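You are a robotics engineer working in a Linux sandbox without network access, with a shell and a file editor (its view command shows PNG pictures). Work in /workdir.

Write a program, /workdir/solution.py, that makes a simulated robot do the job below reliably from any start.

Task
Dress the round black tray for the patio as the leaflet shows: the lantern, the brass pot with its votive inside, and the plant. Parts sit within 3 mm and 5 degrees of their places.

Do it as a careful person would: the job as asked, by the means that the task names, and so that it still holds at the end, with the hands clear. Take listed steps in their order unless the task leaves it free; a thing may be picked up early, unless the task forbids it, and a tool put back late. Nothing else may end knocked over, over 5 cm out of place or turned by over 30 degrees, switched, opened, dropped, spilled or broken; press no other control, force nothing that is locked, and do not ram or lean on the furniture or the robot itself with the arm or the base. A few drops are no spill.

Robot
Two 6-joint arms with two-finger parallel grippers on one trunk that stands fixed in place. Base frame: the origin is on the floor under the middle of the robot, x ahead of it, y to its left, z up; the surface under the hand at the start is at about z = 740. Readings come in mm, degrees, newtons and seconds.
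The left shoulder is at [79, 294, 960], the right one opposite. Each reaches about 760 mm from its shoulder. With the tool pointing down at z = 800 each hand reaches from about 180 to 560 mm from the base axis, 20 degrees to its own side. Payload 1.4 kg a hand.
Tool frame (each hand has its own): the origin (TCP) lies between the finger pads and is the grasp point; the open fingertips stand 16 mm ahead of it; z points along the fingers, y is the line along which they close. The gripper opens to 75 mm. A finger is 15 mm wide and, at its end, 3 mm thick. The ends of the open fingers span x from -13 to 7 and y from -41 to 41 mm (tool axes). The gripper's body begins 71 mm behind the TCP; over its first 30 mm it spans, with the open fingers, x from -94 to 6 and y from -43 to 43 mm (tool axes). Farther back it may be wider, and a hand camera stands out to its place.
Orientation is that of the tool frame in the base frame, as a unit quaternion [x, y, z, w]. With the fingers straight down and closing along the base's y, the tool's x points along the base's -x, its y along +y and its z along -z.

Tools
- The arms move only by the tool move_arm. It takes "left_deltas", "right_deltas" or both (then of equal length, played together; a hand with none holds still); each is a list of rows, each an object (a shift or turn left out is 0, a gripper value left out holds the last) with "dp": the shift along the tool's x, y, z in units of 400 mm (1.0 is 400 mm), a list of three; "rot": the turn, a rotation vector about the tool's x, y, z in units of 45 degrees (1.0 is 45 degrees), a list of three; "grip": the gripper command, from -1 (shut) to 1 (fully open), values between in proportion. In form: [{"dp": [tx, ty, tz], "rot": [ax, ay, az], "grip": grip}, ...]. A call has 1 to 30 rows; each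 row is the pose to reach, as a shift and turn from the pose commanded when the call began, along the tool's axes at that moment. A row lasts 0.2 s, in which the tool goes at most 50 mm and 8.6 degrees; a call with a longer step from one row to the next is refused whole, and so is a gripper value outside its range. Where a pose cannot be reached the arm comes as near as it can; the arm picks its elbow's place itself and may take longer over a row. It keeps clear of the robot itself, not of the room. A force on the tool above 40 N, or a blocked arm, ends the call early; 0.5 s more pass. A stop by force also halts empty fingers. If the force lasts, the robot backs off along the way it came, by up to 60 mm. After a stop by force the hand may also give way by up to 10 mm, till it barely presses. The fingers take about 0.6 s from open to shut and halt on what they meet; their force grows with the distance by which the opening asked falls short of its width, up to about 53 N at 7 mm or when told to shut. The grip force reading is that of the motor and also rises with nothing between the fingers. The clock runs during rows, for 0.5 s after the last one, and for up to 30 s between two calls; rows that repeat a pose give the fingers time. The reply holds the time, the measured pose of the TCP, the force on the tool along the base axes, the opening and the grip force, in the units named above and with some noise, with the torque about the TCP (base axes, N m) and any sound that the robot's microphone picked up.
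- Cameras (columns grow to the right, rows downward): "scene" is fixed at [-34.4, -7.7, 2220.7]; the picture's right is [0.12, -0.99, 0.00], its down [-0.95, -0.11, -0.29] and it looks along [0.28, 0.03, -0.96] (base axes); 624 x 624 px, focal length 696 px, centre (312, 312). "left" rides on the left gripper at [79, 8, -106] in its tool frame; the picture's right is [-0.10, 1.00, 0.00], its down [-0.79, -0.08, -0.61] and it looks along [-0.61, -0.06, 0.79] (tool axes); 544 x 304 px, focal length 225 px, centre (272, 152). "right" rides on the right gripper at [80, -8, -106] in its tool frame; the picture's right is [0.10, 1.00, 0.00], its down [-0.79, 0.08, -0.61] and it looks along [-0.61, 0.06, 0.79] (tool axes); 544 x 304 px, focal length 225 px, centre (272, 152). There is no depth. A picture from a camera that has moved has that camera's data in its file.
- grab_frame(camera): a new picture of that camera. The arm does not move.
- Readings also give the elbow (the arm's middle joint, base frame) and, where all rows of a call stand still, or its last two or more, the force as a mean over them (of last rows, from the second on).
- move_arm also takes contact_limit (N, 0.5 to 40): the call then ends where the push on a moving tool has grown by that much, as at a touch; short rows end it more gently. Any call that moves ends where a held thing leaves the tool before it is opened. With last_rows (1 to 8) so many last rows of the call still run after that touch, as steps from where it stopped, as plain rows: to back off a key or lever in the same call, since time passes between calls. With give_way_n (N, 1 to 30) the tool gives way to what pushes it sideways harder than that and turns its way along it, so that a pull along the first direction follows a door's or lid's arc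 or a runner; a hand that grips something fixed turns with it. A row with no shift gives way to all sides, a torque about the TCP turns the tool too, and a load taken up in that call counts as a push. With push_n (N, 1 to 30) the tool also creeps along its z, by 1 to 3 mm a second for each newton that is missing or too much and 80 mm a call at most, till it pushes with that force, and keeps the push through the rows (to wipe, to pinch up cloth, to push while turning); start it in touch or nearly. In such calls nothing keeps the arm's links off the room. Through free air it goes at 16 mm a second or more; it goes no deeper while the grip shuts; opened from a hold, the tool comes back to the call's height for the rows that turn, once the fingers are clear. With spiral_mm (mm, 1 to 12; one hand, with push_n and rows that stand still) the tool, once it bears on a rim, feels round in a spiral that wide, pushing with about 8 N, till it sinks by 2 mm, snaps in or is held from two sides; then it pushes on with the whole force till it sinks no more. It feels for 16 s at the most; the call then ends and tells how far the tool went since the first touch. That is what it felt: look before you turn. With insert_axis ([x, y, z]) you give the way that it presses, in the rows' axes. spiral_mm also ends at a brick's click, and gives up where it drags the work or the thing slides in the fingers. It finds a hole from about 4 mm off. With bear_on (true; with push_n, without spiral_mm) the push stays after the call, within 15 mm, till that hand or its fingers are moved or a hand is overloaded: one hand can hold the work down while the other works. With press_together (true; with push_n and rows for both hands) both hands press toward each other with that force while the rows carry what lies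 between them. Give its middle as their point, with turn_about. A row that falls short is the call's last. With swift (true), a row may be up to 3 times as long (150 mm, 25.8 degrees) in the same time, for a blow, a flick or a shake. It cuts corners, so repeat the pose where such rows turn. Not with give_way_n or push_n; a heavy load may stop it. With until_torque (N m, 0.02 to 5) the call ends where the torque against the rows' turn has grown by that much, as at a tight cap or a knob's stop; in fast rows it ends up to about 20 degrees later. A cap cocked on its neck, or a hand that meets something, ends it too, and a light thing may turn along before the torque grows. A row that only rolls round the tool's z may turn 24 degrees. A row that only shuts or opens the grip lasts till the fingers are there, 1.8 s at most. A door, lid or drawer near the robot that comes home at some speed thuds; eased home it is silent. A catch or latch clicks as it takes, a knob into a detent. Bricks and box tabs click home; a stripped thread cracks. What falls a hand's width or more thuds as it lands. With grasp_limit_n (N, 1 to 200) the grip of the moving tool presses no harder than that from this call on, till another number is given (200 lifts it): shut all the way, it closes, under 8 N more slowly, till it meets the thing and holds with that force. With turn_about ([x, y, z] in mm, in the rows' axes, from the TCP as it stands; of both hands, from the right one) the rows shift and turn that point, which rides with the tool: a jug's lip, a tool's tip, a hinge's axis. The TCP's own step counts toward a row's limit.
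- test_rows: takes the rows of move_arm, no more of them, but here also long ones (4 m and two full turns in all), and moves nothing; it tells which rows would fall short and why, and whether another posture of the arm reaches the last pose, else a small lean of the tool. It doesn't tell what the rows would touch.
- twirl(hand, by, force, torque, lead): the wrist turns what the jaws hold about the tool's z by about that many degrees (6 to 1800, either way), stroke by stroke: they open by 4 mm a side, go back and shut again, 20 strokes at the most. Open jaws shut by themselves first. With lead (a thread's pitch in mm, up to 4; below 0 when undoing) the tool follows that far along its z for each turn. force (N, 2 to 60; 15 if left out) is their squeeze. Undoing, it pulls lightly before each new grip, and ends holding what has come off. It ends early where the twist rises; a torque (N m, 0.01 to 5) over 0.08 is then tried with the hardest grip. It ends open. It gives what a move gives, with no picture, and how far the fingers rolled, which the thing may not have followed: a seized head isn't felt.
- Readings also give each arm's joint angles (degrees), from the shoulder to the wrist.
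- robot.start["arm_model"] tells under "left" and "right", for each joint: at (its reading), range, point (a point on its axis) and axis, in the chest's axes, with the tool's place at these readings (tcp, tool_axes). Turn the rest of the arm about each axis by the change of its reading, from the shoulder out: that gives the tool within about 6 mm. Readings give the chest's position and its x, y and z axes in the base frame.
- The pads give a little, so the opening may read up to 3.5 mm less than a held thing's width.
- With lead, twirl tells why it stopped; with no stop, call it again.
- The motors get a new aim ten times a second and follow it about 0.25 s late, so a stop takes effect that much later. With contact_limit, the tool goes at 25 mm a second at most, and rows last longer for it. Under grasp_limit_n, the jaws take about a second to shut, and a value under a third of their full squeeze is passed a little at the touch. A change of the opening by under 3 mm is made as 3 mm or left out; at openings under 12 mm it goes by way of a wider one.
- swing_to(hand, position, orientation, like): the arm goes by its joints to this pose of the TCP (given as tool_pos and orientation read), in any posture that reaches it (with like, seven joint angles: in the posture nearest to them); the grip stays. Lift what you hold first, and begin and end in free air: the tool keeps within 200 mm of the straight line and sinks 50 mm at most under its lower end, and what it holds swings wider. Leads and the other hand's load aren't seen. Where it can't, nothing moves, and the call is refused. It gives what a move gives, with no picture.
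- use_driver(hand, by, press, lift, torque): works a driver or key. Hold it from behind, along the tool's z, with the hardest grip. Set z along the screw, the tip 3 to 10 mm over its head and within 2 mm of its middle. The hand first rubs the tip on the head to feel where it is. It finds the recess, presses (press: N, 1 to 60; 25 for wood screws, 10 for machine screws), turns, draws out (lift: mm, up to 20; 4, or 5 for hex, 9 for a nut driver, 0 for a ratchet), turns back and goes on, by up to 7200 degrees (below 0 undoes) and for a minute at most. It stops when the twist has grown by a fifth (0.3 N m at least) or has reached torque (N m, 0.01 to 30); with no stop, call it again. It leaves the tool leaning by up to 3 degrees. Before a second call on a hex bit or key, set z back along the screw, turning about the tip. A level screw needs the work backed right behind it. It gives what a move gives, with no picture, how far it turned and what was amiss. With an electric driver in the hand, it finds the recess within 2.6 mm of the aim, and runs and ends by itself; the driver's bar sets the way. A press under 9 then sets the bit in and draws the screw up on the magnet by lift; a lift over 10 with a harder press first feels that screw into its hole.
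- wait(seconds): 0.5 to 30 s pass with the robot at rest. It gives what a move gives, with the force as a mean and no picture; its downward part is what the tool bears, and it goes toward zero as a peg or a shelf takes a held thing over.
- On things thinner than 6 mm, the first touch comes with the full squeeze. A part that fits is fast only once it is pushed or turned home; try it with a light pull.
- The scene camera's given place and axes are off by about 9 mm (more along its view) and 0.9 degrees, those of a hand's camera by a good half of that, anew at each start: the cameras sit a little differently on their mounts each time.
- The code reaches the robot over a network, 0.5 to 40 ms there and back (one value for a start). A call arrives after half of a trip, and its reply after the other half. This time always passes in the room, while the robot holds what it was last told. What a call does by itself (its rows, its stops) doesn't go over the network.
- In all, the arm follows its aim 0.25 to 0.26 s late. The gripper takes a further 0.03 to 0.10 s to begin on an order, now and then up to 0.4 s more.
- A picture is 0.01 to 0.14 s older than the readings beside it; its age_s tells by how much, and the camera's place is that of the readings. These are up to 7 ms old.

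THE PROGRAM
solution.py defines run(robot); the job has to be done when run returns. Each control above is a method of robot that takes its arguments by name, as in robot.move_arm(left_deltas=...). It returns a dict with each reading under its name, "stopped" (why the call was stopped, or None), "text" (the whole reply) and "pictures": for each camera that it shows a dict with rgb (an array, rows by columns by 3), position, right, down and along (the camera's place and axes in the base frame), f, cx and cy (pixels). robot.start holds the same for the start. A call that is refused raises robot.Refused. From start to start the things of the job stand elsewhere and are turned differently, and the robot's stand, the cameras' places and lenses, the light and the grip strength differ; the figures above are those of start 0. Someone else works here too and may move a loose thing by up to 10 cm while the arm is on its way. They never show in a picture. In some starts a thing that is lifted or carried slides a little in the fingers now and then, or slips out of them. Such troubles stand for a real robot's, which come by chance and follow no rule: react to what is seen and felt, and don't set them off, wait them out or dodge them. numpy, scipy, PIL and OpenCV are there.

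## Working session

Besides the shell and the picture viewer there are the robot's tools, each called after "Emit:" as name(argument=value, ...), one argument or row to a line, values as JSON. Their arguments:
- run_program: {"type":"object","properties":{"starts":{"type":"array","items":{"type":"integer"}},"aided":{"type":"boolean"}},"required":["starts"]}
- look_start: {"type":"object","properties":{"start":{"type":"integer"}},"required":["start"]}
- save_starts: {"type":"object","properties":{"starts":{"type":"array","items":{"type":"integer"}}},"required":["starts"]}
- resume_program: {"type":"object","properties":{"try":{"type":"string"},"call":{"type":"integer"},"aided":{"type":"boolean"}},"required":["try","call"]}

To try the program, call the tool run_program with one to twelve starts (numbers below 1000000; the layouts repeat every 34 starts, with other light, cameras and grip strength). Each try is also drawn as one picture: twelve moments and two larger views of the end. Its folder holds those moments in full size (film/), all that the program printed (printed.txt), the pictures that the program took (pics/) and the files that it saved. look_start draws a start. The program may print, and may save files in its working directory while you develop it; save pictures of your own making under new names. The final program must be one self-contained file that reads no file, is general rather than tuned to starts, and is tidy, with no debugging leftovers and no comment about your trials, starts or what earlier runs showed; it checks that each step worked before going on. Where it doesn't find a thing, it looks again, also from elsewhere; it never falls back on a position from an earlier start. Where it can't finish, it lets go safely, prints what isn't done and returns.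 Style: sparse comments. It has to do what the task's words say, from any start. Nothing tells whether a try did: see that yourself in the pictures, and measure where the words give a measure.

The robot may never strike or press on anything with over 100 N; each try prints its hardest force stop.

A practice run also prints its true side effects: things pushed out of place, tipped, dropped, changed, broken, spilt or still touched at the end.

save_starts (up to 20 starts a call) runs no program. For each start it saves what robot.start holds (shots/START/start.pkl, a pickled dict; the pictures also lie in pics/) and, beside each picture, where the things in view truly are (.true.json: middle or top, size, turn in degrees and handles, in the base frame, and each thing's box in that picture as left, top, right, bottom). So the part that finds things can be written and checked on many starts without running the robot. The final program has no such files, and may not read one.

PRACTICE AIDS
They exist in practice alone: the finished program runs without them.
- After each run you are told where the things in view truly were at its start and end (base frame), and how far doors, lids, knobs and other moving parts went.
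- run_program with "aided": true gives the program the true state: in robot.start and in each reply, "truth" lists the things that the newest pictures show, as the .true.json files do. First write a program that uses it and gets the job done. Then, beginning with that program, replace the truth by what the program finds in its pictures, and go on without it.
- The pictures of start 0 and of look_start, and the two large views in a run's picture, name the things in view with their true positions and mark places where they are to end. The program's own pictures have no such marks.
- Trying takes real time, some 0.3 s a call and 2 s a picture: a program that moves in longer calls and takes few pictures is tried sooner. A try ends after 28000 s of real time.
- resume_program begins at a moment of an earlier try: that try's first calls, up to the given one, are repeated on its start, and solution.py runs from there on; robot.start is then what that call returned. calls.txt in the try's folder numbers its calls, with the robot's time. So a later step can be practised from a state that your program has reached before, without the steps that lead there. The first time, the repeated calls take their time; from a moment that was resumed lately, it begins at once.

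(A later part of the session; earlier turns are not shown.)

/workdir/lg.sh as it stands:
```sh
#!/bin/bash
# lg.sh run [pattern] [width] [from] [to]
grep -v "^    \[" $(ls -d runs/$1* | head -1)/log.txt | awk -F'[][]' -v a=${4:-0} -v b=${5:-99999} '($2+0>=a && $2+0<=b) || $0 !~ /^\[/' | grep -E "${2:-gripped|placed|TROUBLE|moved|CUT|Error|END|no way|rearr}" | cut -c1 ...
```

Emit:
run_program(
  starts=[112,113,118,119,120,122,123,124,126,127],
  aided=true,
)

```text
start 112: the program ran to its end; ended at 1172 s after 616 calls; force stops 0; side effects: none; picture: runs/026_start112/film.png
truly, at the start (base frame, mm): round tray middle [464.0, -11.0, 750.0], turned -89.0 degrees; lantern base middle [399.0, 237.0, 754.0], turned 2.0 degrees; battery candle middle [572.0, 282.0, 785.0], turned 38.0 degrees; lattice sleeve middle [503.0, 423.0, 815.0], turned 55.0 degrees; lantern lid middle [336.0, 417.0, 761.0], turned -6.0 degrees; brass pot middle [307.0, -270.0, 771.0], turned -93.0 degrees; scented votive middle [579.0, 199.0, 762.0], turned -106.0 degrees; pot lid middle [363.0, -401.0, 762.0], turned -88.0 degrees; round planter middle [478.0, -264.0, 789.0], turned -91.0 degrees; boxwood sprig middle [765.0, -230.0, 762.0], turned 105.0 degrees; boxwood sprig middle [649.0, -483.0, 762.0], turned 104.0 degrees; boxwood sprig middle [637.0, -265.0, 762.0], turned -155.0 degrees; boxwood sprig middle [375.0, -508.0, 762.0], turned -63.0 degrees; time plate middle [420.0, 645.0, 758.0], turned -90.0 degrees; day plate middle [485.0, 620.0, 758.0], turned -90.0 degrees; sign post middle [550.0, 615.0, 749.0], turned 90.0 degrees
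truly, at the end (base frame, mm): round tray middle [464.0, -11.0, 750.0], turned -89.0 degrees; lantern base middle [533.0, 38.0, 759.0], turned -18.0 degrees; lattice sleeve middle [532.0, 38.0, 827.0], turned -7.0 degrees; lantern lid middle [532.0, 39.0, 916.0], turned -56.0 degrees; brass pot middle [387.0, 24.0, 776.0], turned -67.0 degrees; pot lid middle [386.0, 25.0, 822.0], turned -27.0 degrees; round planter middle [473.0, -95.0, 794.0], turned -89.0 degrees; boxwood sprig middle [450.0, -118.0, 858.0], turned 145.0 degrees; boxwood sprig middle [449.0, -70.0, 858.0], turned 75.0 degrees; boxwood sprig middle [496.0, -70.0, 858.0], turned 125.0 degrees; boxwood sprig middle [497.0, -119.0, 858.0], turned 145.0 degrees; face panel middle [380.0, -670.0, 756.0], turned -90.0 degrees; panel rest middle [380.0, -670.0, 746.0], turned -90.0 degrees; time plate middle [420.0, 645.0, 758.0], turned -90.0 degrees
The tray is dressed.

start 113: the program ran to its end; ended at 1267 s after 682 calls; force stops 0; side effects: none; picture: runs/026_start113/film.png
truly, at the start (base frame, mm): round tray middle [359.0, -62.0, 750.0], turned -88.0 degrees; lantern base middle [237.0, 196.0, 754.0], turned -93.0 degrees; battery candle middle [434.0, 166.0, 785.0], turned -3.0 degrees; lattice sleeve middle [512.0, 330.0, 815.0], turned 87.0 degrees; lantern lid middle [341.0, 339.0, 761.0], turned -13.0 degrees; brass pot middle [270.0, -310.0, 771.0], turned -177.0 degrees; scented votive middle [514.0, 151.0, 762.0], turned -72.0 degrees; pot lid middle [242.0, -459.0, 762.0], turned -5.0 degrees; round planter middle [405.0, -310.0, 789.0], turned -90.0 degrees; boxwood sprig middle [503.0, -260.0, 762.0], turned 17.0 degrees; boxwood sprig middle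 [738.0, -259.0, 762.0], turned -55.0 degrees; boxwood sprig middle [575.0, -555.0, 762.0], turned -171.0 degrees; boxwood sprig middle [466.0, -558.0, 762.0], turned 64.0 degrees; sprig block middle [410.0, -460.0, 760.0], turned -90.0 degrees; face panel middle [280.0, -720.0, 756.0], turned -90.0 degrees; panel rest middle [280.0, -720.0, 746.0], turned -90.0 degrees
truly, at the end (base frame, mm): round tray middle [359.0, -62.0, 750.0], turned -88.0 degrees; lantern base middle [428.0, -14.0, 759.0], turned -53.0 degrees; battery candle middle [428.0, -13.0, 797.0], turned -25.0 degrees; lattice sleeve middle [429.0, -13.0, 827.0], turned 40.0 degrees; lantern lid middle [428.0, -13.0, 916.0], turned -63.0 degrees; brass pot middle [282.0, -24.0, 776.0], turned -40.0 degrees; pot lid middle [281.0, -25.0, 822.0], turned 105.0 degrees; round planter middle [366.0, -148.0, 794.0], turned -91.0 degrees; boxwood sprig middle [391.0, -124.0, 858.0], turned 86.0 degrees; boxwood sprig middle [342.0, -170.0, 858.0], turned 64.0 degrees; boxwood sprig middle [391.0, -170.0, 858.0], turned 175.0 degrees; boxwood sprig middle [343.0, -124.0, 858.0], turned 85.0 degrees; time plate middle [320.0, 595.0, 758.0], turned -90.0 degrees; face panel middle [280.0, -720.0, 756.0], turned -90.0 degrees; panel rest middle [280.0, -720.0, 746.0], turned -90.0 degrees; day plate middle [385.0, 570.0, 758.0], turned -90.0 degrees
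The tray is dressed.

start 118: the program ran to its end; ended at 1128 s after 604 calls; force stops 0; side effects: none; picture: runs/026_start118/film.png
truly, at the start (base frame, mm): round tray middle [445.0, 45.0, 750.0], turned -90.0 degrees; lantern base middle [358.0, 300.0, 754.0], turned -80.0 degrees; battery candle middle [493.0, 255.0, 785.0], turned -51.0 degrees; lattice sleeve middle [643.0, 415.0, 815.0], turned -31.0 degrees; lantern lid middle [336.0, 447.0, 761.0], turned -7.0 degrees; brass pot middle [331.0, -191.0, 771.0], turned -92.0 degrees; scented votive middle [490.0, 343.0, 762.0], turned -117.0 degrees; pot lid middle [340.0, -366.0, 762.0], turned -3.0 degrees; round planter middle [499.0, -215.0, 789.0], turned -96.0 degrees; boxwood sprig middle [525.0, -385.0, 803.0], turned -29.0 degrees; boxwood sprig middle [653.0, -201.0, 762.0], turned -143.0 degrees; boxwood sprig middle [629.0, -466.0, 762.0], turned -89.0 degrees; boxwood sprig middle [649.0, -318.0, 762.0], turned 53.0 degrees; sprig block middle [510.0, -360.0, 760.0], turned -90.0 degrees
truly, at the end (base frame, mm): round tray middle [445.0, 45.0, 750.0], turned -90.0 degrees; lantern base middle [514.0, 95.0, 759.0], turned -110.0 degrees; lattice sleeve middle [513.0, 95.0, 827.0], turned -69.0 degrees; lantern lid middle [513.0, 95.0, 916.0], turned -57.0 degrees; brass pot middle [367.0, 81.0, 776.0], turned -58.0 degrees; pot lid middle [367.0, 80.0, 822.0], turned 57.0 degrees; round planter middle [453.0, -40.0, 794.0], turned -90.0 degrees; boxwood sprig middle [477.0, -64.0, 858.0], turned -52.0 degrees; boxwood sprig middle [475.0, -18.0, 858.0], turned 145.0 degrees; boxwood sprig middle [427.0, -66.0, 858.0], turned 125.0 degrees; boxwood sprig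 middle [427.0, -14.0, 858.0], turned 68.0 degrees; face panel middle [380.0, -620.0, 756.0], turned -90.0 degrees; panel rest middle [380.0, -620.0, 746.0], turned -90.0 degrees; time plate middle [420.0, 695.0, 758.0], turned -90.0 degrees
The tray is dressed.

start 119: the program ran to its end; ended at 1122 s after 604 calls; force stops 0; side effects: none; picture: runs/026_start119/film.png
truly, at the start (base frame, mm): round tray middle [362.0, 92.0, 750.0], turned 2.0 degrees; lantern base middle [285.0, 334.0, 754.0], turned -90.0 degrees; battery candle middle [468.0, 586.0, 785.0], turned 78.0 degrees; lattice sleeve middle [491.0, 465.0, 815.0], turned 18.0 degrees; lantern lid middle [291.0, 482.0, 761.0], turned -76.0 degrees; brass pot middle [233.0, -153.0, 771.0], turned -94.0 degrees; scented votive middle [393.0, 323.0, 762.0], turned -91.0 degrees; pot lid middle [252.0, -383.0, 762.0], turned -54.0 degrees; round planter middle [405.0, -160.0, 789.0], turned -90.0 degrees; boxwood sprig middle [304.0, -263.0, 762.0], turned -71.0 degrees; boxwood sprig middle [558.0, -167.0, 762.0], turned -112.0 degrees; boxwood sprig middle [474.0, -402.0, 762.0], turned -91.0 degrees; boxwood sprig middle [548.0, -307.0, 762.0], turned -168.0 degrees; face panel middle [280.0, -570.0, 756.0], turned -90.0 degrees; panel rest middle [280.0, -570.0, 746.0], turned -90.0 degrees; sprig block middle [410.0, -310.0, 760.0], turned -90.0 degrees
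truly, at the end (base frame, mm): round tray middle [362.0, 92.0, 750.0], turned 2.0 degrees; lantern base middle [431.0, 142.0, 759.0], turned -130.0 degrees; lattice sleeve middle [432.0, 141.0, 827.0], turned -25.0 degrees; lantern lid middle [431.0, 141.0, 916.0], turned -116.0 degrees; brass pot middle [285.0, 129.0, 776.0], turned -55.0 degrees; pot lid middle [284.0, 127.0, 822.0], turned 57.0 degrees; round planter middle [370.0, 8.0, 794.0], turned -90.0 degrees; boxwood sprig middle [396.0, -16.0, 858.0], turned 177.0 degrees; boxwood sprig middle [348.0, 33.0, 858.0], turned 125.0 degrees; boxwood sprig middle [344.0, -19.0, 858.0], turned 125.0 degrees; boxwood sprig middle [397.0, 33.0, 858.0], turned 125.0 degrees; face panel middle [280.0, -570.0, 756.0], turned -90.0 degrees; panel rest middle [280.0, -570.0, 746.0], turned -90.0 degrees; time plate middle [320.0, 745.0, 758.0], turned -90.0 degrees; letterbox hatch middle [420.0, -570.0, 753.0], turned -90.0 degrees; day plate middle [385.0, 720.0, 758.0], turned -90.0 degrees
The tray is dressed.

start 120: the program ran to its end; ended at 1230 s after 653 calls; force stops 0; side effects: none; picture: runs/026_start120/film.png
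truly, at the start (base frame, mm): round tray middle [434.0, 48.0, 750.0], turned -179.0 degrees; lantern base middle [312.0, 295.0, 754.0], turned -93.0 degrees; battery candle middle [488.0, 313.0, 785.0], turned 87.0 degrees; lattice sleeve middle [526.0, 473.0, 815.0], turned 143.0 degrees; lantern lid middle [293.0, 465.0, 761.0], turned -9.0 degrees; brass pot middle [293.0, -237.0, 771.0], turned 178.0 degrees; scented votive middle [587.0, 313.0, 762.0], turned -59.0 degrees; pot lid middle [330.0, -366.0, 762.0], turned -179.0 degrees; round planter middle [439.0, -212.0, 789.0], turned -11.0 degrees; boxwood sprig middle [336.0, -465.0, 762.0], turned -62.0 degrees; boxwood sprig middle [429.0, -453.0, 762.0], turned 46.0 degrees; boxwood sprig middle [591.0, -205.0, 762.0], turned -177.0 degrees; boxwood sprig middle [587.0, -332.0, 763.0], turned -65.0 degrees; face panel middle [330.0, -620.0, 756.0], turned -90.0 degrees; panel rest middle [330.0, -620.0, 746.0], turned -90.0 degrees; letterbox hatch middle [470.0, -620.0, 753.0], turned -90.0 degrees
truly, at the end (base frame, mm): round tray middle [434.0, 48.0, 750.0], turned -179.0 degrees; lantern base middle [505.0, 97.0, 759.0], turned -113.0 degrees; lattice sleeve middle [504.0, 98.0, 827.0], turned 108.0 degrees; lantern lid middle [505.0, 98.0, 916.0], turned -68.0 degrees; brass pot middle [358.0, 85.0, 776.0], turned -165.0 degrees; pot lid middle [357.0, 86.0, 822.0], turned -109.0 degrees; round planter middle [442.0, -37.0, 794.0], turned -1.0 degrees; boxwood sprig middle [466.0, -60.0, 858.0], turned 174.0 degrees; boxwood sprig middle [418.0, -61.0, 858.0], turned 85.0 degrees; boxwood sprig middle [469.0, -11.0, 858.0], turned 161.0 degrees; boxwood sprig middle [421.0, -10.0, 858.0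], turned 93.0 degrees; face panel middle [330.0, -620.0, 756.0], turned -90.0 degrees; panel rest middle [330.0, -620.0, 746.0], turned -90.0 degrees; time plate middle [370.0, 695.0, 758.0], turned -90.0 degrees; day plate middle [435.0, 670.0, 758.0], turned -90.0 degrees
The tray is dressed.

start 122: the program ran to its end; ended at 1190 s after 643 calls; force stops 0; side effects: none; picture: runs/026_start122/film.png
truly, at the start (base frame, mm): round tray middle [362.0, -13.0, 750.0], turned -90.0 degrees; lantern base middle [286.0, 244.0, 754.0], turned -87.0 degrees; battery candle middle [425.0, 198.0, 785.0], turned 170.0 degrees; lattice sleeve middle [529.0, 418.0, 815.0], turned -29.0 degrees; lantern lid middle [249.0, 397.0, 761.0], turned 59.0 degrees; brass pot middle [265.0, -280.0, 771.0], turned 16.0 degrees; scented votive middle [499.0, 267.0, 762.0], turned 146.0 degrees; pot lid middle [227.0, -450.0, 762.0], turned 77.0 degrees; round planter middle [405.0, -260.0, 789.0], turned -90.0 degrees; boxwood sprig middle [354.0, -507.0, 763.0], turned -58.0 degrees; boxwood sprig middle [502.0, -205.0, 762.0], turned 170.0 degrees; boxwood sprig middle [628.0, -366.0, 762.0], turned 22.0 degrees; boxwood sprig middle [550.0, -493.0, 762.0], turned -90.0 degrees; sprig block middle [410.0, -410.0, 760.0], turned -90.0 degrees; tray leaflet middle [677.0, 6.0, 873.0], turned -84.0 degrees
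truly, at the end (base frame, mm): round tray middle [362.0, -13.0, 750.0], turned -90.0 degrees; lantern base middle [432.0, 36.0, 759.0], turned -97.0 degrees; lattice sleeve middle [432.0, 37.0, 827.0], turned -85.0 degrees; lantern lid middle [431.0, 38.0, 916.0], turned -41.0 degrees; brass pot middle [285.0, 23.0, 776.0], turned 18.0 degrees; pot lid middle [285.0, 24.0, 822.0], turned -152.0 degrees; round planter middle [369.0, -98.0, 794.0], turned -91.0 degrees; boxwood sprig middle [345.0, -121.0, 858.0], turned 115.0 degrees; boxwood sprig middle [394.0, -73.0, 858.0], turned 144.0 degrees; boxwood sprig middle [395.0, -125.0, 858.0], turned 147.0 degrees; boxwood sprig middle [345.0, -73.0, 858.0], turned 124.0 degrees; face panel middle [280.0, -670.0, 756.0], turned -90.0 degrees; panel rest middle [280.0, -670.0, 746.0], turned -90.0 degrees; time plate middle [320.0, 645.0, 758.0], turned -90.0 degrees; day plate middle [385.0, 620.0, 758.0], turned -90.0 degrees; sprig block middle [410.0, -410.0, 760.0], turned -90.0 degrees
The tray is dressed.

start 123: the program ran to its end; ended at 1322 s after 724 calls; force stops 0; side effects: none; picture: runs/026_start123/film.png
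truly, at the start (base frame, mm): round tray middle [445.0, 45.0, 750.0], turned -90.0 degrees; lantern base middle [378.0, 304.0, 754.0], turned -88.0 degrees; battery candle middle [532.0, 360.0, 785.0], turned -88.0 degrees; lattice sleeve middle [512.0, 475.0, 815.0], turned -81.0 degrees; lantern lid middle [359.0, 450.0, 761.0], turned -163.0 degrees; brass pot middle [343.0, -228.0, 771.0], turned 6.0 degrees; scented votive middle [663.0, 330.0, 762.0], turned 42.0 degrees; pot lid middle [310.0, -430.0, 762.0], turned 174.0 degrees; round planter middle [479.0, -211.0, 789.0], turned -94.0 degrees; boxwood sprig middle [465.0, -445.0, 762.0], turned 51.0 degrees; boxwood sprig middle [700.0, -225.0, 762.0], turned -14.0 degrees; boxwood sprig middle [753.0, -401.0, 763.0], turned 26.0 degrees; boxwood sprig middle [670.0, -452.0, 762.0], turned 16.0 degrees; sprig block middle [510.0, -360.0, 760.0], turned -90.0 degrees
truly, at the end (base frame, mm): round tray middle [445.0, 45.0, 750.0], turned -90.0 degrees; lantern base middle [515.0, 94.0, 759.0], turned -117.0 degrees; lattice sleeve middle [516.0, 93.0, 827.0], turned -133.0 degrees; lantern lid middle [515.0, 93.0, 916.0], turned 146.0 degrees; brass pot middle [368.0, 82.0, 776.0], turned 29.0 degrees; pot lid middle [368.0, 82.0, 822.0], turned -104.0 degrees; round planter middle [453.0, -40.0, 794.0], turned -91.0 degrees; boxwood sprig middle [427.0, -18.0, 858.0], turned 84.0 degrees; boxwood sprig middle [479.0, -15.0, 858.0], turned 74.0 degrees; boxwood sprig middle [427.0, -64.0, 858.0], turned -34.0 degrees; boxwood sprig middle [477.0, -65.0, 858.0], turned 3.0 degrees; face panel middle [380.0, -620.0, 756.0], turned -90.0 degrees; panel rest middle [380.0, -620.0, 746.0], turned -90.0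 degrees; time plate middle [420.0, 695.0, 758.0], turned -90.0 degrees
The tray is dressed.

start 124: the program ran to its end; ended at 1115 s after 595 calls; force stops 0; side effects: none; picture: runs/026_start124/film.png
truly, at the start (base frame, mm): round tray middle [395.0, 95.0, 750.0], turned -90.0 degrees; lantern base middle [282.0, 351.0, 754.0], turned 0.0 degrees; battery candle middle [408.0, 333.0, 785.0], turned 130.0 degrees; lattice sleeve middle [529.0, 444.0, 815.0], turned 2.0 degrees; lantern lid middle [304.0, 525.0, 761.0], turned -101.0 degrees; brass pot middle [269.0, -139.0, 771.0], turned 174.0 degrees; scented votive middle [538.0, 335.0, 762.0], turned -165.0 degrees; pot lid middle [286.0, -390.0, 762.0], turned 85.0 degrees; round planter middle [458.0, -160.0, 789.0], turned 70.0 degrees; boxwood sprig middle [281.0, -273.0, 762.0], turned 97.0 degrees; boxwood sprig middle [672.0, -180.0, 762.0], turned -113.0 degrees; boxwood sprig middle [445.0, -416.0, 762.0], turned -95.0 degrees; boxwood sprig middle [641.0, -351.0, 762.0], turned 98.0 degrees; face panel middle [330.0, -570.0, 756.0], turned -90.0 degrees; panel rest middle [330.0, -570.0, 746.0], turned -90.0 degrees; sprig block middle [460.0, -310.0, 760.0], turned -90.0 degrees
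truly, at the end (base frame, mm): round tray middle [395.0, 95.0, 750.0], turned -90.0 degrees; lantern base middle [465.0, 144.0, 759.0], turned -40.0 degrees; lattice sleeve middle [465.0, 143.0, 827.0], turned -31.0 degrees; lantern lid middle [464.0, 144.0, 916.0], turned -172.0 degrees; brass pot middle [318.0, 132.0, 776.0], turned -145.0 degrees; pot lid middle [319.0, 131.0, 822.0], turned 74.0 degrees; round planter middle [401.0, 10.0, 794.0], turned 89.0 degrees; boxwood sprig middle [426.0, 32.0, 858.0], turned 141.0 degrees; boxwood sprig middle [377.0, -14.0, 858.0], turned 145.0 degrees; boxwood sprig middle [426.0, -17.0, 858.0], turned 145.0 degrees; boxwood sprig middle [378.0, 36.0, 858.0], turned 124.0 degrees; face panel middle [330.0, -570.0, 756.0], turned -90.0 degrees; panel rest middle [330.0, -570.0, 746.0], turned -90.0 degrees; time plate middle [370.0, 745.0, 758.0], turned -90.0 degrees; day plate middle [435.0, 720.0, 758.0], turned -90.0 degrees
The tray is dressed.

start 126: the program ran to its end; ended at 1049 s after 557 calls; force stops 0; side effects: none; picture: runs/026_start126/film.png
truly, at the start (base frame, mm): round tray middle [384.0, 57.0, 750.0], turned -89.0 degrees; lantern base middle [249.0, 302.0, 754.0], turned -83.0 degrees; battery candle middle [475.0, 307.0, 785.0], turned -160.0 degrees; lattice sleeve middle [602.0, 412.0, 815.0], turned -157.0 degrees; lantern lid middle [253.0, 459.0, 761.0], turned -157.0 degrees; brass pot middle [215.0, -229.0, 771.0], turned -91.0 degrees; scented votive middle [401.0, 430.0, 762.0], turned -127.0 degrees; pot lid middle [250.0, -401.0, 762.0], turned 45.0 degrees; round planter middle [495.0, -202.0, 789.0], turned -90.0 degrees; boxwood sprig middle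 [392.0, -274.0, 762.0], turned -94.0 degrees; boxwood sprig middle [641.0, -327.0, 762.0], turned -54.0 degrees; boxwood sprig middle [379.0, -463.0, 762.0], turned -106.0 degrees; boxwood sprig middle [386.0, -193.0, 762.0], turned 35.0 degrees; sprig block middle [410.0, -360.0, 760.0], turned -90.0 degrees; letterbox hatch middle [420.0, -620.0, 753.0], turned -90.0 degrees; face panel middle [280.0, -620.0, 756.0], turned -90.0 degrees
truly, at the end (base frame, mm): round tray middle [384.0, 57.0, 750.0], turned -89.0 degrees; lantern base middle [453.0, 106.0, 759.0], turned -153.0 degrees; battery candle middle [453.0, 107.0, 797.0], turned 169.0 degrees; lattice sleeve middle [453.0, 107.0, 827.0], turned 169.0 degrees; lantern lid middle [452.0, 106.0, 916.0], turned 123.0 degrees; brass pot middle [307.0, 93.0, 776.0], turned -68.0 degrees; pot lid middle [306.0, 93.0, 822.0], turned 165.0 degrees; round planter middle [392.0, -28.0, 794.0], turned -90.0 degrees; boxwood sprig middle [367.0, -3.0, 858.0], turned 95.0 degrees; boxwood sprig middle [416.0, -51.0, 858.0], turned -175.0 degrees; boxwood sprig middle [366.0, -54.0, 858.0], turned 115.0 degrees; boxwood sprig middle [416.0, -2.0, 858.0], turned 149.0 degrees; face panel middle [280.0, -620.0, 756.0], turned -90.0 degrees; panel rest middle [280.0, -620.0, 746.0], turned -90.0 degrees; time plate middle [320.0, 695.0, 758.0], turned -90.0 degrees; day plate middle [385.0, 670.0, 758.0], turned -90.0 degrees
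The tray is dressed.

start 127: the program ran to its end; ended at 1728 s after 945 calls; force stops 0; side effects: none; picture: runs/026_start127/film.png
truly, at the start (base frame, mm): round tray middle [324.0, -47.0, 750.0], turned -88.0 degrees; lantern base middle [245.0, 200.0, 754.0], turned -90.0 degrees; battery candle middle [499.0, 273.0, 785.0], turned 74.0 degrees; lattice sleeve middle [385.0, 223.0, 815.0], turned 11.0 degrees; lantern lid middle [238.0, 359.0, 761.0], turned -81.0 degrees; brass pot middle [250.0, -309.0, 771.0], turned 163.0 degrees; scented votive middle [509.0, 378.0, 762.0], turned -113.0 degrees; pot lid middle [244.0, -523.0, 762.0], turned -31.0 degrees; round planter middle [398.0, -311.0, 789.0], turned -91.0 degrees; boxwood sprig middle [509.0, -538.0, 762.0], turned 91.0 degrees; boxwood sprig middle [601.0, -423.0, 762.0], turned -64.0 degrees; boxwood sprig middle [389.0, -559.0, 762.0], turned 44.0 degrees; boxwood sprig middle [507.0, -294.0, 762.0], turned -129.0 degrees; sprig block middle [410.0, -460.0, 760.0], turned -90.0 degrees; face panel middle [280.0, -720.0, 756.0], turned -90.0 degrees; panel rest middle [280.0, -720.0, 746.0], turned -90.0 degrees
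truly, at the end (base frame, mm): round tray middle [324.0, -47.0, 750.0], turned -88.0 degrees; lantern base middle [394.0, 2.0, 759.0], turned -140.0 degrees; lattice sleeve middle [394.0, 2.0, 827.0], turned -14.0 degrees; lantern lid middle [393.0, 3.0, 916.0], turned 169.0 degrees; brass pot middle [248.0, -12.0, 776.0], turned -178.0 degrees; pot lid middle [247.0, -12.0, 822.0], turned 89.0 degrees; round planter middle [334.0, -131.0, 794.0], turned -90.0 degrees; boxwood sprig middle [356.0, -105.0, 858.0], turned 135.0 degrees; boxwood sprig middle [308.0, -108.0, 858.0], turned 145.0 degrees; boxwood sprig middle [310.0, -156.0, 858.0], turned 106.0 degrees; boxwood sprig middle [360.0, -154.0, 858.0], turned 146.0 degrees; time plate middle [320.0, 595.0, 758.0], turned -90.0 degrees; day plate middle [385.0, 570.0, 758.0], turned -90.0 degrees; face panel middle [280.0, -720.0, 756.0], turned -90.0 degrees; panel rest middle [280.0, -720.0, 746.0], turned -90.0 degrees; sprig block middle [409.0, -454.0, 760.0], turned -95.0 degrees
The tray is dressed.
```

```bash
cd /workdir; python acc.py 026; for s in 112 113 118 119 120 122 123 124 126 127; do echo "== $s"; ./lg.sh 026_start$s "TROUBLE|CUT|UNST|rearr|Error|END|stand up" 130; done
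```

```text
026_start112   1.7( 0.7)    0.9( 0.2)    0.7( 1.0)    0.9( 0.6)    1.6( 0.9)    1.6( 1.0)    1.0( 0.5)    2.1( 0.6)  
026_start113   1.4( 1.4)    2.1( 0.3)    1.0( 0.8)    1.1( 0.0)    0.7( 0.5)    0.4( 0.3)    1.4( 0.5)    0.7( 0.9)  
026_start118   0.7( 0.1)    1.0( 0.8)    1.4( 0.6)    1.3( 0.7)    1.4( 1.2)    2.1( 1.2)    1.3( 0.7)    2.1( 0.9)  
026_start119   0.9( 0.9)    1.1( 0.2)    1.4( 0.3)    0.1( 0.2)    1.4( 0.9)    0.4( 0.7)    1.3( 1.2)    0.7( 0.5)  
026_start120   0.7( 1.0)    1.5( 0.6)    1.4( 1.5)    1.1( 0.2)    0.4( 0.7)    1.3( 1.4)    2.1( 0.8)    1.9( 1.5)  
026_start122   0.5( 0.4)    0.1( 0.1)    0.4( 0.3)    0.1( 0.8)    0.4( 0.3)    1.3( 1.0)    1.1( 0.2)    2.3( 1.7)  
026_start123   0.7( 1.5)    1.1( 0.4)    0.4( 0.9)    1.5( 0.3)    1.6( 0.9)    1.6( 1.1)    1.1( 0.3)    0.8( 0.8)  
026_start124   1.4( 0.6)    1.1( 1.0)    0.4( 0.1)    1.4( 2.1)    0.4( 0.9)    0.8( 0.3)    1.0( 0.9)    0.7( 0.9)  
026_start126   0.7( 0.4)    0.1( 0.4)    0.7( 0.2)    0.9( 0.6)    1.4( 0.9)    1.4( 0.5)    1.0( 0.9)    1.6( 0.8)  
026_start127   2.7( 1.4)    1.4( 0.7)    0.4( 0.7)    2.2( 1.4)    1.4( 1.0)    0.4( 0.6)    0.9( 0.7)    1.4( 0.4)  
['planter', 'pot', 'lantern base', 'votive', 'candle', 'sleeve', 'pot lid', 'lantern lid']
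est-true mean
 [[-0.08 -0.3   0.31 -0.09 -0.07  0.2   0.15  0.44]
 [-0.07 -0.6  -0.41 -0.3  -0.23 -0.24 -0.41 -0.24]]
sd
 [[0.81 0.55 0.38 0.48 0.45 0.53 0.48 0.4 ]
 [0.29 0.82 0.45 0.69 0.51 0.63 0.71 0.66]]
true-plan mean
 [[ 0.49  0.14 -0.03  0.14 -0.03 -0.03 -0.36 -0.63]
 [-0.12  0.48  0.35  0.08  0.45  0.45  0.28  0.75]]
sd
 [[1.04 0.54 0.66 0.83 0.92 0.92 0.66 0.89]
 [0.6  0.92 0.54 0.89 0.6  0.75 0.98 0.81]]
== 112
[450] rearrange 1.91 37 False
[456] TROUBLE Trouble('the sprig is not where it was')
[477] rearrange 3.59 37 False
[544] rearrange 4.4 7 False
[616] END cpu 145.36 calls 616
== 113
[122] TROUBLE Trouble('the pot is not in its place')
[187] TROUBLE Trouble('the lantern base is not in its place')
[445] rearrange 1.84 37 False
[518] rearrange 2.65 7 False
[584] rearrange 20.63 37 True
[610] rearrange 0.69 37 False
[682] END cpu 142.15 calls 682
== 118
[436] rearrange 1.48 37 False
[442] TROUBLE Trouble('the sprig is not where it was')
[463] rearrange 3.36 37 False
[530] rearrange 3.44 7 False
[604] END cpu 140.81 calls 604
== 119
[78] TROUBLE Trouble('the planter is not in its place')
[292] TROUBLE Trouble('the lantern lid is not where it was')
[387] rearrange 0.76 37 False
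[452] rearrange 0.84 37 False
[524] rearrange 1.65 7 False
[604] END cpu 134.66 calls 604
== 120
[81] TROUBLE Trouble('the planter is not in its place')
[354] TROUBLE Trouble('the lantern lid is not where it was')
[448] rearrange 1.66 7 False
[512] rearrange 2.16 37 False
[579] rearrange 5.09 7 False
[653] END cpu 138.98 calls 653
== 122
[85] TROUBLE Trouble('the planter is not in its place')
[428] TROUBLE Trouble('no sprig is within reach')
[432] rearrange 2.74 7 False
[502] rearrange 1.28 37 False
[572] rearrange 4.05 37 False
[643] END cpu 142.02 calls 643
== 123
[96] TROUBLE Trouble('the planter is not in its place')
[180] TROUBLE Trouble('the pot does not go into its place')
[440] rearrange 2.33 7 False
[507] rearrange 2.81 7 False
[576] rearrange 3.44 7 False
[647] rearrange 4.82 7 False
[724] END cpu 150.93 calls 724
== 124
[237] TROUBLE Trouble('the pot lid is not where it was')
[384] rearrange 1.6 7 False
[448] rearrange 1.9 7 False
[520] rearrange 2.21 37 False
[595] END cpu 134.22 calls 595
== 126
[349] rearrange 1.97 37 False
[414] rearrange 2.78 7 False
[480] rearrange 5.67 37 False
[557] END cpu 125.53 calls 557
== 127
[99] TROUBLE Trouble('the planter is not in its place')
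[207] TROUBLE Trouble('the lantern base is not in its place')
[250] CUT left stopped in row 9 (left hand): the held thing left the tool; the commanded pose is now the measured one []
[250] TROUBLE Trouble('the left arm was stopped')
[268] stand up votive left 12.3 90.0
[287] stand up votive left 11.31 75.0
[306] stand up votive left 11.93 75.0
[325] TROUBLE Trouble('the votive lies on its side')
[327] stand up votive left 11.57 75.0
[346] stand up votive left 14.16 75.0
[365] stand up votive left 12.85 75.0
[384] TROUBLE Trouble('the votive lies on its side')
[386] stand up votive left 13.11 75.0
[405] stand up votive left 13.1 62.0
[424] stand up votive left 12.61 75.0
[444] TROUBLE Trouble('the votive lies on its side')
[446] stand up votive left 12.15 54.0
[465] stand up votive left 13.62 48.0
[662] rearrange 0.6 37 False
[730] rearrange 0.62 37 False
[797] rearrange 1.19 37 False
[799] TROUBLE Trouble('the right arm cannot reach that far')
[800] TROUBLE in recovery the right arm cannot reach that far
[804] rearrange 3.54 37 False
[872] rearrange 3.79 7 False
[945] END cpu 187.76 calls 945
```

```bash
cd /workdir && ./lg.sh 026_start127 "choose|TROUBLE|gripped|lifted|placed|over|planter true" 150 38 125
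```

```text
[53]      | planter true [ 398 -311  789] t0 y-91 err [ 0.1 -2.3 -0.1] t0.0
[53] choose planter right 0.05 pitch 16.0
[53] choose planter right 0.05 pitch 16.0
[55]      | planter true [ 398 -311  789] t0 y-91 err [-0.  -2.4 -0.1] t0.0
[57]      | planter true [ 398 -311  789] t0 y-91 err [-0.1 -2.5 -0.1] t0.0
[59]      | planter true [ 398 -311  789] t0 y-91 err [-0.1 -2.5 -0.1] t0.1
[61] gripped planter 3.7
[62]      | planter true [ 400 -312  789] t0 y-93 err [-0.9 -1.8  0.3] t0.1
[64]      | planter true [ 402 -312  811] t0 y-93 err [-1.5 -2.2  0.4] t0.3
[64] lifted planter 3.7 [-1.3  -0.19  0.95  0.48 -0.23  1.48]
[66]      | tray true [324 -47 750] t0 y-88 err [ 2.5 -1.  -0.5] t0.1 | planter true [ 338 -131  824] t0 y-90 err [-0.3 -0.9 -0.1] t0.4
[68]      | tray true [324 -47 750] t0 y-88 err [ 2.6 -1.  -0.5] t0.1 | planter true [ 338 -130  810] t1 y-90 err [-0.4 -1.3  0.1] t0.7
[68] over planter [ 4.14  1.56 16.83] 0.66
[70]      | tray true [324 -47 750] t0 y-88 err [ 2.5 -0.9 -0.5] t0.1 | planter true [ 335 -132  799] t0 y-89 err [ 0.1 -0.4 -0.3] t0.4
[70] over planter [1.53 0.28 5.41] 0.43
[72]      | tray true [324 -47 750] t0 y-88 err [ 2.5 -0.8 -0.5] t0.1 | planter true [ 335 -131  795] t1 y-90 err [ 0.7 -1.1 -0.7] t0.5
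[72] over planter [2.21 0.56 1.03] 0.48
[75]      | tray true [324 -47 750] t0 y-88 err [ 2.6 -0.8 -0.5] t0.1 | planter true [ 334 -132  799] t0 y-90 err [ 0.1 -0.9  0.2] t0.1
[75] over planter [ 0.23 -0.46  6.  ] 0.14
[77]      | tray true [324 -47 750] t0 y-88 err [ 2.6 -0.7 -0.5] t0.1 | planter true [ 335 -132  794] t0 y-90 err [ 0.4 -0.4 -0.4] t0.1
[77] over planter [ 1.49 -0.05  0.32] 0.06
[80]      | tray true [324 -47 750] t0 y-88 err [ 2.6 -0.7 -0.5] t0.1 | planter true [ 337 -131  800] t0 y-90 err [-0.3 -0.5  0.3] t0.3
[80] over planter [2.99 0.91 7.12] 0.26
[82]      | tray true [324 -47 750] t0 y-88 err [ 2.6 -0.7 -0.5] t0.1 | planter true [ 332 -132  797] t0 y-90 err [ 0.8 -1.2  0.7] t0.3
[82] over planter [-1.41 -0.95  4.44] 0.29
[84]      | tray true [324 -47 750] t0 y-88 err [ 2.6 -0.6 -0.5] t0.1 | planter true [ 335 -131  794] t0 y-90 err [ 0.6 -0.8 -0.1] t0.4
[84] over planter [1.9  0.61 0.74] 0.37
[87]      | tray true [324 -47 750] t0 y-88 err [ 2.6 -0.6 -0.6] t0.1 | planter true [ 335 -131  799] t0 y-90 err [ 0.5 -0.8 -0.5] t0.3
[87] over planter [1.74 0.64 5.34] 0.25
[89]      | tray true [324 -47 750] t0 y-88 err [ 2.5 -0.6 -0.6] t0.1 | planter true [ 336 -131  794] t0 y-90 err [ 0.2 -0.5 -0. ] t0.3
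[89] over planter [2.43 0.92 0.78] 0.26
[92]      | tray true [324 -47 750] t0 y-88 err [ 2.5 -0.6 -0.6] t0.1 | planter true [ 335 -131  799] t0 y-90 err [-0.  -1.  -0.3] t0.2
[92] over planter [1.16 0.4  5.5 ] 0.17
[94]      | tray true [324 -47 750] t0 y-88 err [ 2.5 -0.6 -0.6] t0.1 | planter true [ 335 -131  794] t0 y-90 err [ 0.1 -0.7 -0.2] t0.1
[94] over planter [1.21 0.63 0.64] 0.12
[97]      | tray true [324 -47 750] t0 y-88 err [ 2.5 -0.6 -0.6] t0.1 | planter true [ 335 -131  794] t0 y-90 err [ 0.2 -1.1 -0.2] t0.0
[99]      | tray true [324 -47 750] t0 y-88 err [ 2.5 -0.7 -0.6] t0.1 | planter true [ 335 -131  794] t0 y-90 err [ 0.3 -1.1 -0.3] t0.1
[99] over planter [1.3  0.21 0.55] 0.11
[99] TROUBLE Trouble('the planter is not in its place')
[101]      | planter true [ 335 -131  794] t0 y-90 err [ 0.4 -1.2 -0.3] t0.1
[101] choose planter right 0.9 pitch 16.0
[101] choose planter right 0.69 pitch 0.0
[103]      | planter true [ 335 -131  794] t0 y-90 err [ 0.3 -1.3 -0.2] t0.1
[105]      | planter true [ 335 -131  794] t0 y-90 err [ 0.3 -1.3 -0.2] t0.1
[107]      | planter true [ 335 -131  794] t0 y-90 err [ 0.3 -1.3 -0.2] t0.1
[109] gripped planter 4.8
[110]      | planter true [ 335 -131  794] t0 y-91 err [ 1.2 -0.8 -0.1] t0.1
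[112]      | planter true [ 339 -129  817] t1 y-91 err [ 0.8 -1.4  0.2] t0.5
[112] lifted planter 4.8 [-1.41 -0.52  0.67  0.08 -0.03  1.06]
[114]      | tray true [324 -47 750] t0 y-88 err [ 2.5 -0.7 -0.6] t0.1 | planter true [ 336 -131  824] t0 y-90 err [ 1.  -0.9 -0.1] t0.2
[116]      | tray true [324 -47 750] t0 y-88 err [ 2.5 -0.8 -0.6] t0.1 | planter true [ 335 -131  808] t0 y-90 err [ 0.7 -1.3 -0.1] t0.2
[116] over planter [ 1.93  0.22 14.81] 0.18
[118]      | tray true [324 -47 750] t0 y-88 err [ 2.5 -0.7 -0.6] t0.1 | planter true [ 336 -131  800] t0 y-90 err [ 0.3 -0.5 -0.6] t0.5
[118] over planter [2.71 1.01 6.24] 0.46
[120]      | tray true [324 -47 750] t0 y-88 err [ 2.5 -0.7 -0.6] t0.1 | planter true [ 334 -131  799] t0 y-90 err [-0.1 -1.4 -0.3] t0.1
[120] over planter [-0.01  0.09  5.58] 0.06
[122]      | tray true [324 -47 750] t0 y-88 err [ 2.5 -0.7 -0.6] t0.1 | planter true [ 334 -131  794] t0 y-90 err [ 0.9 -1.  -0.6] t0.1
[122] over planter [1.02 0.4  0.3 ] 0.12
[125]      | tray true [324 -47 750] t0 y-88 err [ 2.5 -0.7 -0.6] t0.1 | planter true [ 335 -131  799] t1 y-90 err [ 0.8 -0.7 -0.9] t0.6
[125] over planter [2.34 0.87 4.96] 0.59
```

```bash
cd /workdir && ./lg.sh 026_start127 "stand|TROUBLE|gripped|lifted|placed|votive true|find" 130 236 330; ./lg.sh 026_start127 "rearr|TROUBLE|gripped|lifted|placed|sprig true|find|go right|moved" 150 785 830
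```

```text
[237]      | votive true [509 378 762] t0 y-113 err [ 3.6 -3.1 -0.2] t0.0
[239]      | votive true [509 378 762] t0 y-113 err [ 3.6 -3.1 -0.2] t0.0
[241]      | votive true [509 378 762] t0 y-113 err [ 3.5 -3.  -0.1] t0.0
[243]      | votive true [509 378 762] t0 y-113 err [ 3.3 -3.  -0. ] t0.0
[246] gripped votive 39.1
[247]      | votive true [509 377 762] t0 y-113 err [ 3.3 -2.8  0.2] t0.8
[249]      | votive true [507 377 783] t1 y-113 err [ 2.8 -2.7  0.2] t1.3
[249] lifted votive 39.1 [ 1.87  0.18 -0.71 -1.53  0.97 -4.59]
[250] TROUBLE Trouble('the left arm was stopped')
[254]      | votive true [541 473 760] t89 y29 err [-30.  -98.1 149.5] t0.8
[258] find votive False 0
[258] find votive False 0
[258] find votive False 0
[258] find votive [555.11 448.11 760.25] 1.0
[265] find votive [553.96 449.97 758.68] 107.0
[268]      | votive true [541 473 760] t89 y29 err [ 4.3 -3.4 -1.3] t89.4
[268] stand up votive left 12.3 90.0
[270]      | votive true [541 473 760] t89 y29 err [ 4.1 -3.5 -0.8] t89.6
[272]      | votive true [541 473 760] t89 y29 err [ 4.2 -3.6 -0.7] t89.8
[274]      | votive true [541 473 760] t89 y29 err [ 4.2 -3.6 -0.7] t89.9
[276] gripped votive 38.8
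[277]      | votive true [542 474 760] t90 y24 err [ 4.4 -3.4 -0.2] t92.3
[279]      | votive true [543 474 782] t90 y24 err [ 4.3 -4.3  2. ] t93.1
[279] lifted votive 38.8 [-1.23  0.35 -0.91 -0.13  3.25  0.71]
[281]      | votive true [442 366 784] t87 y46 err [ 5.5 -3.6  1.5] t89.7
[285]      | votive true [443 367 760] t90 y30 err [ 5.2 -4.2  2.6] t92.7
[287]      | votive true [443 367 760] t90 y30 err [ 4.5 -3.6  1.9] t92.6
[287] stand up votive left 11.31 75.0
[289]      | votive true [443 367 760] t90 y30 err [ 4.1 -2.8  0.4] t91.3
[291]      | votive true [443 367 760] t90 y30 err [ 3.9 -2.6  0.2] t90.9
[293]      | votive true [443 367 760] t90 y30 err [ 3.9 -2.4  0.2] t90.7
[295] gripped votive 39.1
[296]      | votive true [444 367 760] t90 y30 err [ 3.6 -1.2  0.4] t90.3
[298]      | votive true [444 367 782] t90 y30 err [ 3.5 -0.6  0.8] t89.9
[298] lifted votive 39.1 [ 1.62 -0.03 -0.08  0.14  1.13  0.19]
[300]      | votive true [443 364 782] t90 y30 err [ 3.1 -1.   1.2] t90.0
[304]      | votive true [452 369 760] t90 y-149 err [ 2.7 -1.2  0.7] t89.9
[306]      | votive true [452 369 760] t90 y-149 err [ 3.  -1.6  0.6] t89.8
[306] stand up votive left 11.93 75.0
[308]      | votive true [452 369 760] t90 y-149 err [ 3.1 -1.6  0.6] t89.8
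[310]      | votive true [452 369 760] t90 y-149 err [ 3.  -1.5  0.3] t89.9
[312]      | votive true [452 369 760] t90 y-149 err [ 3.  -1.5  0.3] t89.9
[314] gripped votive 39.1
[315]      | votive true [453 369 760] t90 y-150 err [ 3.2 -1.   0.5] t90.1
[317]      | votive true [453 369 782] t90 y-149 err [ 3.6 -0.4  1.7] t90.1
[317] lifted votive 39.1 [ 0.02 -0.07 -0.98  0.11 -0.03  0.23]
[319]      | votive true [444 364 784] t90 y-147 err [ 2.8 -1.   0.5] t90.1
[323]      | votive true [453 370 760] t90 y-149 err [ 2.6 -1.4  0.8] t90.0
[325]      | votive true [453 370 760] t90 y-149 err [ 3.  -2.5  0.2] t89.9
[325] TROUBLE Trouble('the votive lies on its side')
[327]      | votive true [453 370 760] t90 y-149 err [ 3.2 -2.8 -0.1] t89.8
[327] stand up votive left 11.57 75.0
[329]      | votive true [453 370 760] t90 y-149 err [ 3.1 -2.6  0.1] t89.9
[786]      | planter true [ 334 -131  794] t0 y-90 err [ 1.1 -2.1 -0.6] t0.1 | sprig true [ 360 -156  882] t0 y145 err [-0.3 -1.5  1.6] t0.2
[788]      | planter true [ 334 -131  794] t0 y-90 err [ 1.1 -2.1 -0.6] t0.1 | sprig true [ 359 -155  870] t0 y145 err [ 0.6 -2.1  1.2] t0.4
[791]      | planter true [ 334 -131  794] t0 y-90 err [ 1.  -2.1 -0.6] t0.1 | sprig true [ 358 -154  858] t2 y145 err [ 1.6 -3.6  0. ] t0.0
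[793] placed sprig
[795]      | sprig true [ 601 -423  762] t90 y-64 err [-0.6 -4.5 -0.9] t90.1
[797]      | sprig true [ 601 -423  762] t90 y-64 err [-0.5 -4.5 -0.9] t90.0
[797] rearrange 1.19 37 False
[799] moved sprig 0.09 0.97 [-8.25 12.36 10.46 -0.13  0.01 -0.06]
[799]      | sprig true [ 601 -423  762] t90 y-64 err [16.8 -3.5 -0.9] t90.1
[799] TROUBLE Trouble('the right arm cannot reach that far')
[800] TROUBLE in recovery the right arm cannot reach that far
[802]      | sprig true [ 601 -423  762] t90 y-64 err [14.9 -2.1 -0.8] t90.0
[804]      | sprig true [ 601 -423  762] t90 y-64 err [14.3 -1.5 -0.9] t90.1
[804] rearrange 3.54 37 False
[806]      | sprig true [ 601 -423  762] t90 y-64 err [13.6 -0.9 -0.7] t90.0
[808] moved sprig 0.58 1.0 [  1.37  -8.07 -11.52   0.08   0.09  -0.04]
[808]      | sprig true [ 601 -423  762] t90 y-64 err [ 1.2 -6.6 -0.8] t90.0
[810] moved leaflet 0.5 1.0 [-0.    1.13 -0.79  0.78  0.44  0.79]
[810]      | sprig true [ 601 -423  762] t90 y-64 err [ 1.7 -6.2 -0.8] t90.0
[812]      | sprig true [ 601 -423  762] t90 y-64 err [ 1.8 -6.2 -0.8] t90.0
[815] gripped sprig 37.1
[816]      | sprig true [ 601 -422  763] t90 y-64 err [ 2.1 -6.5 -0.8] t91.2
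[818]      | sprig true [ 603 -423  795] t90 y-64 err [ 1.7 -5.8  0.1] t91.3
[818] lifted sprig 37.1 [-4.32  0.1  -3.58  0.42 -1.43 -0.33]
[821]      | sprig true [ 243 -447  789] t89 y171 err [-0.4 -2.6 -2.1] t90.0
[825]      | sprig true [ 249 -448  762] t90 y171 err [-0.4  1.3  0.1] t90.0
[827]      | sprig true [ 249 -448  762] t90 y171 err [-0.9 -0.5 -0.3] t89.5
[829]      | sprig true [ 249 -448  762] t90 y171 err [-1.  -0.5  0.1] t89.1
```

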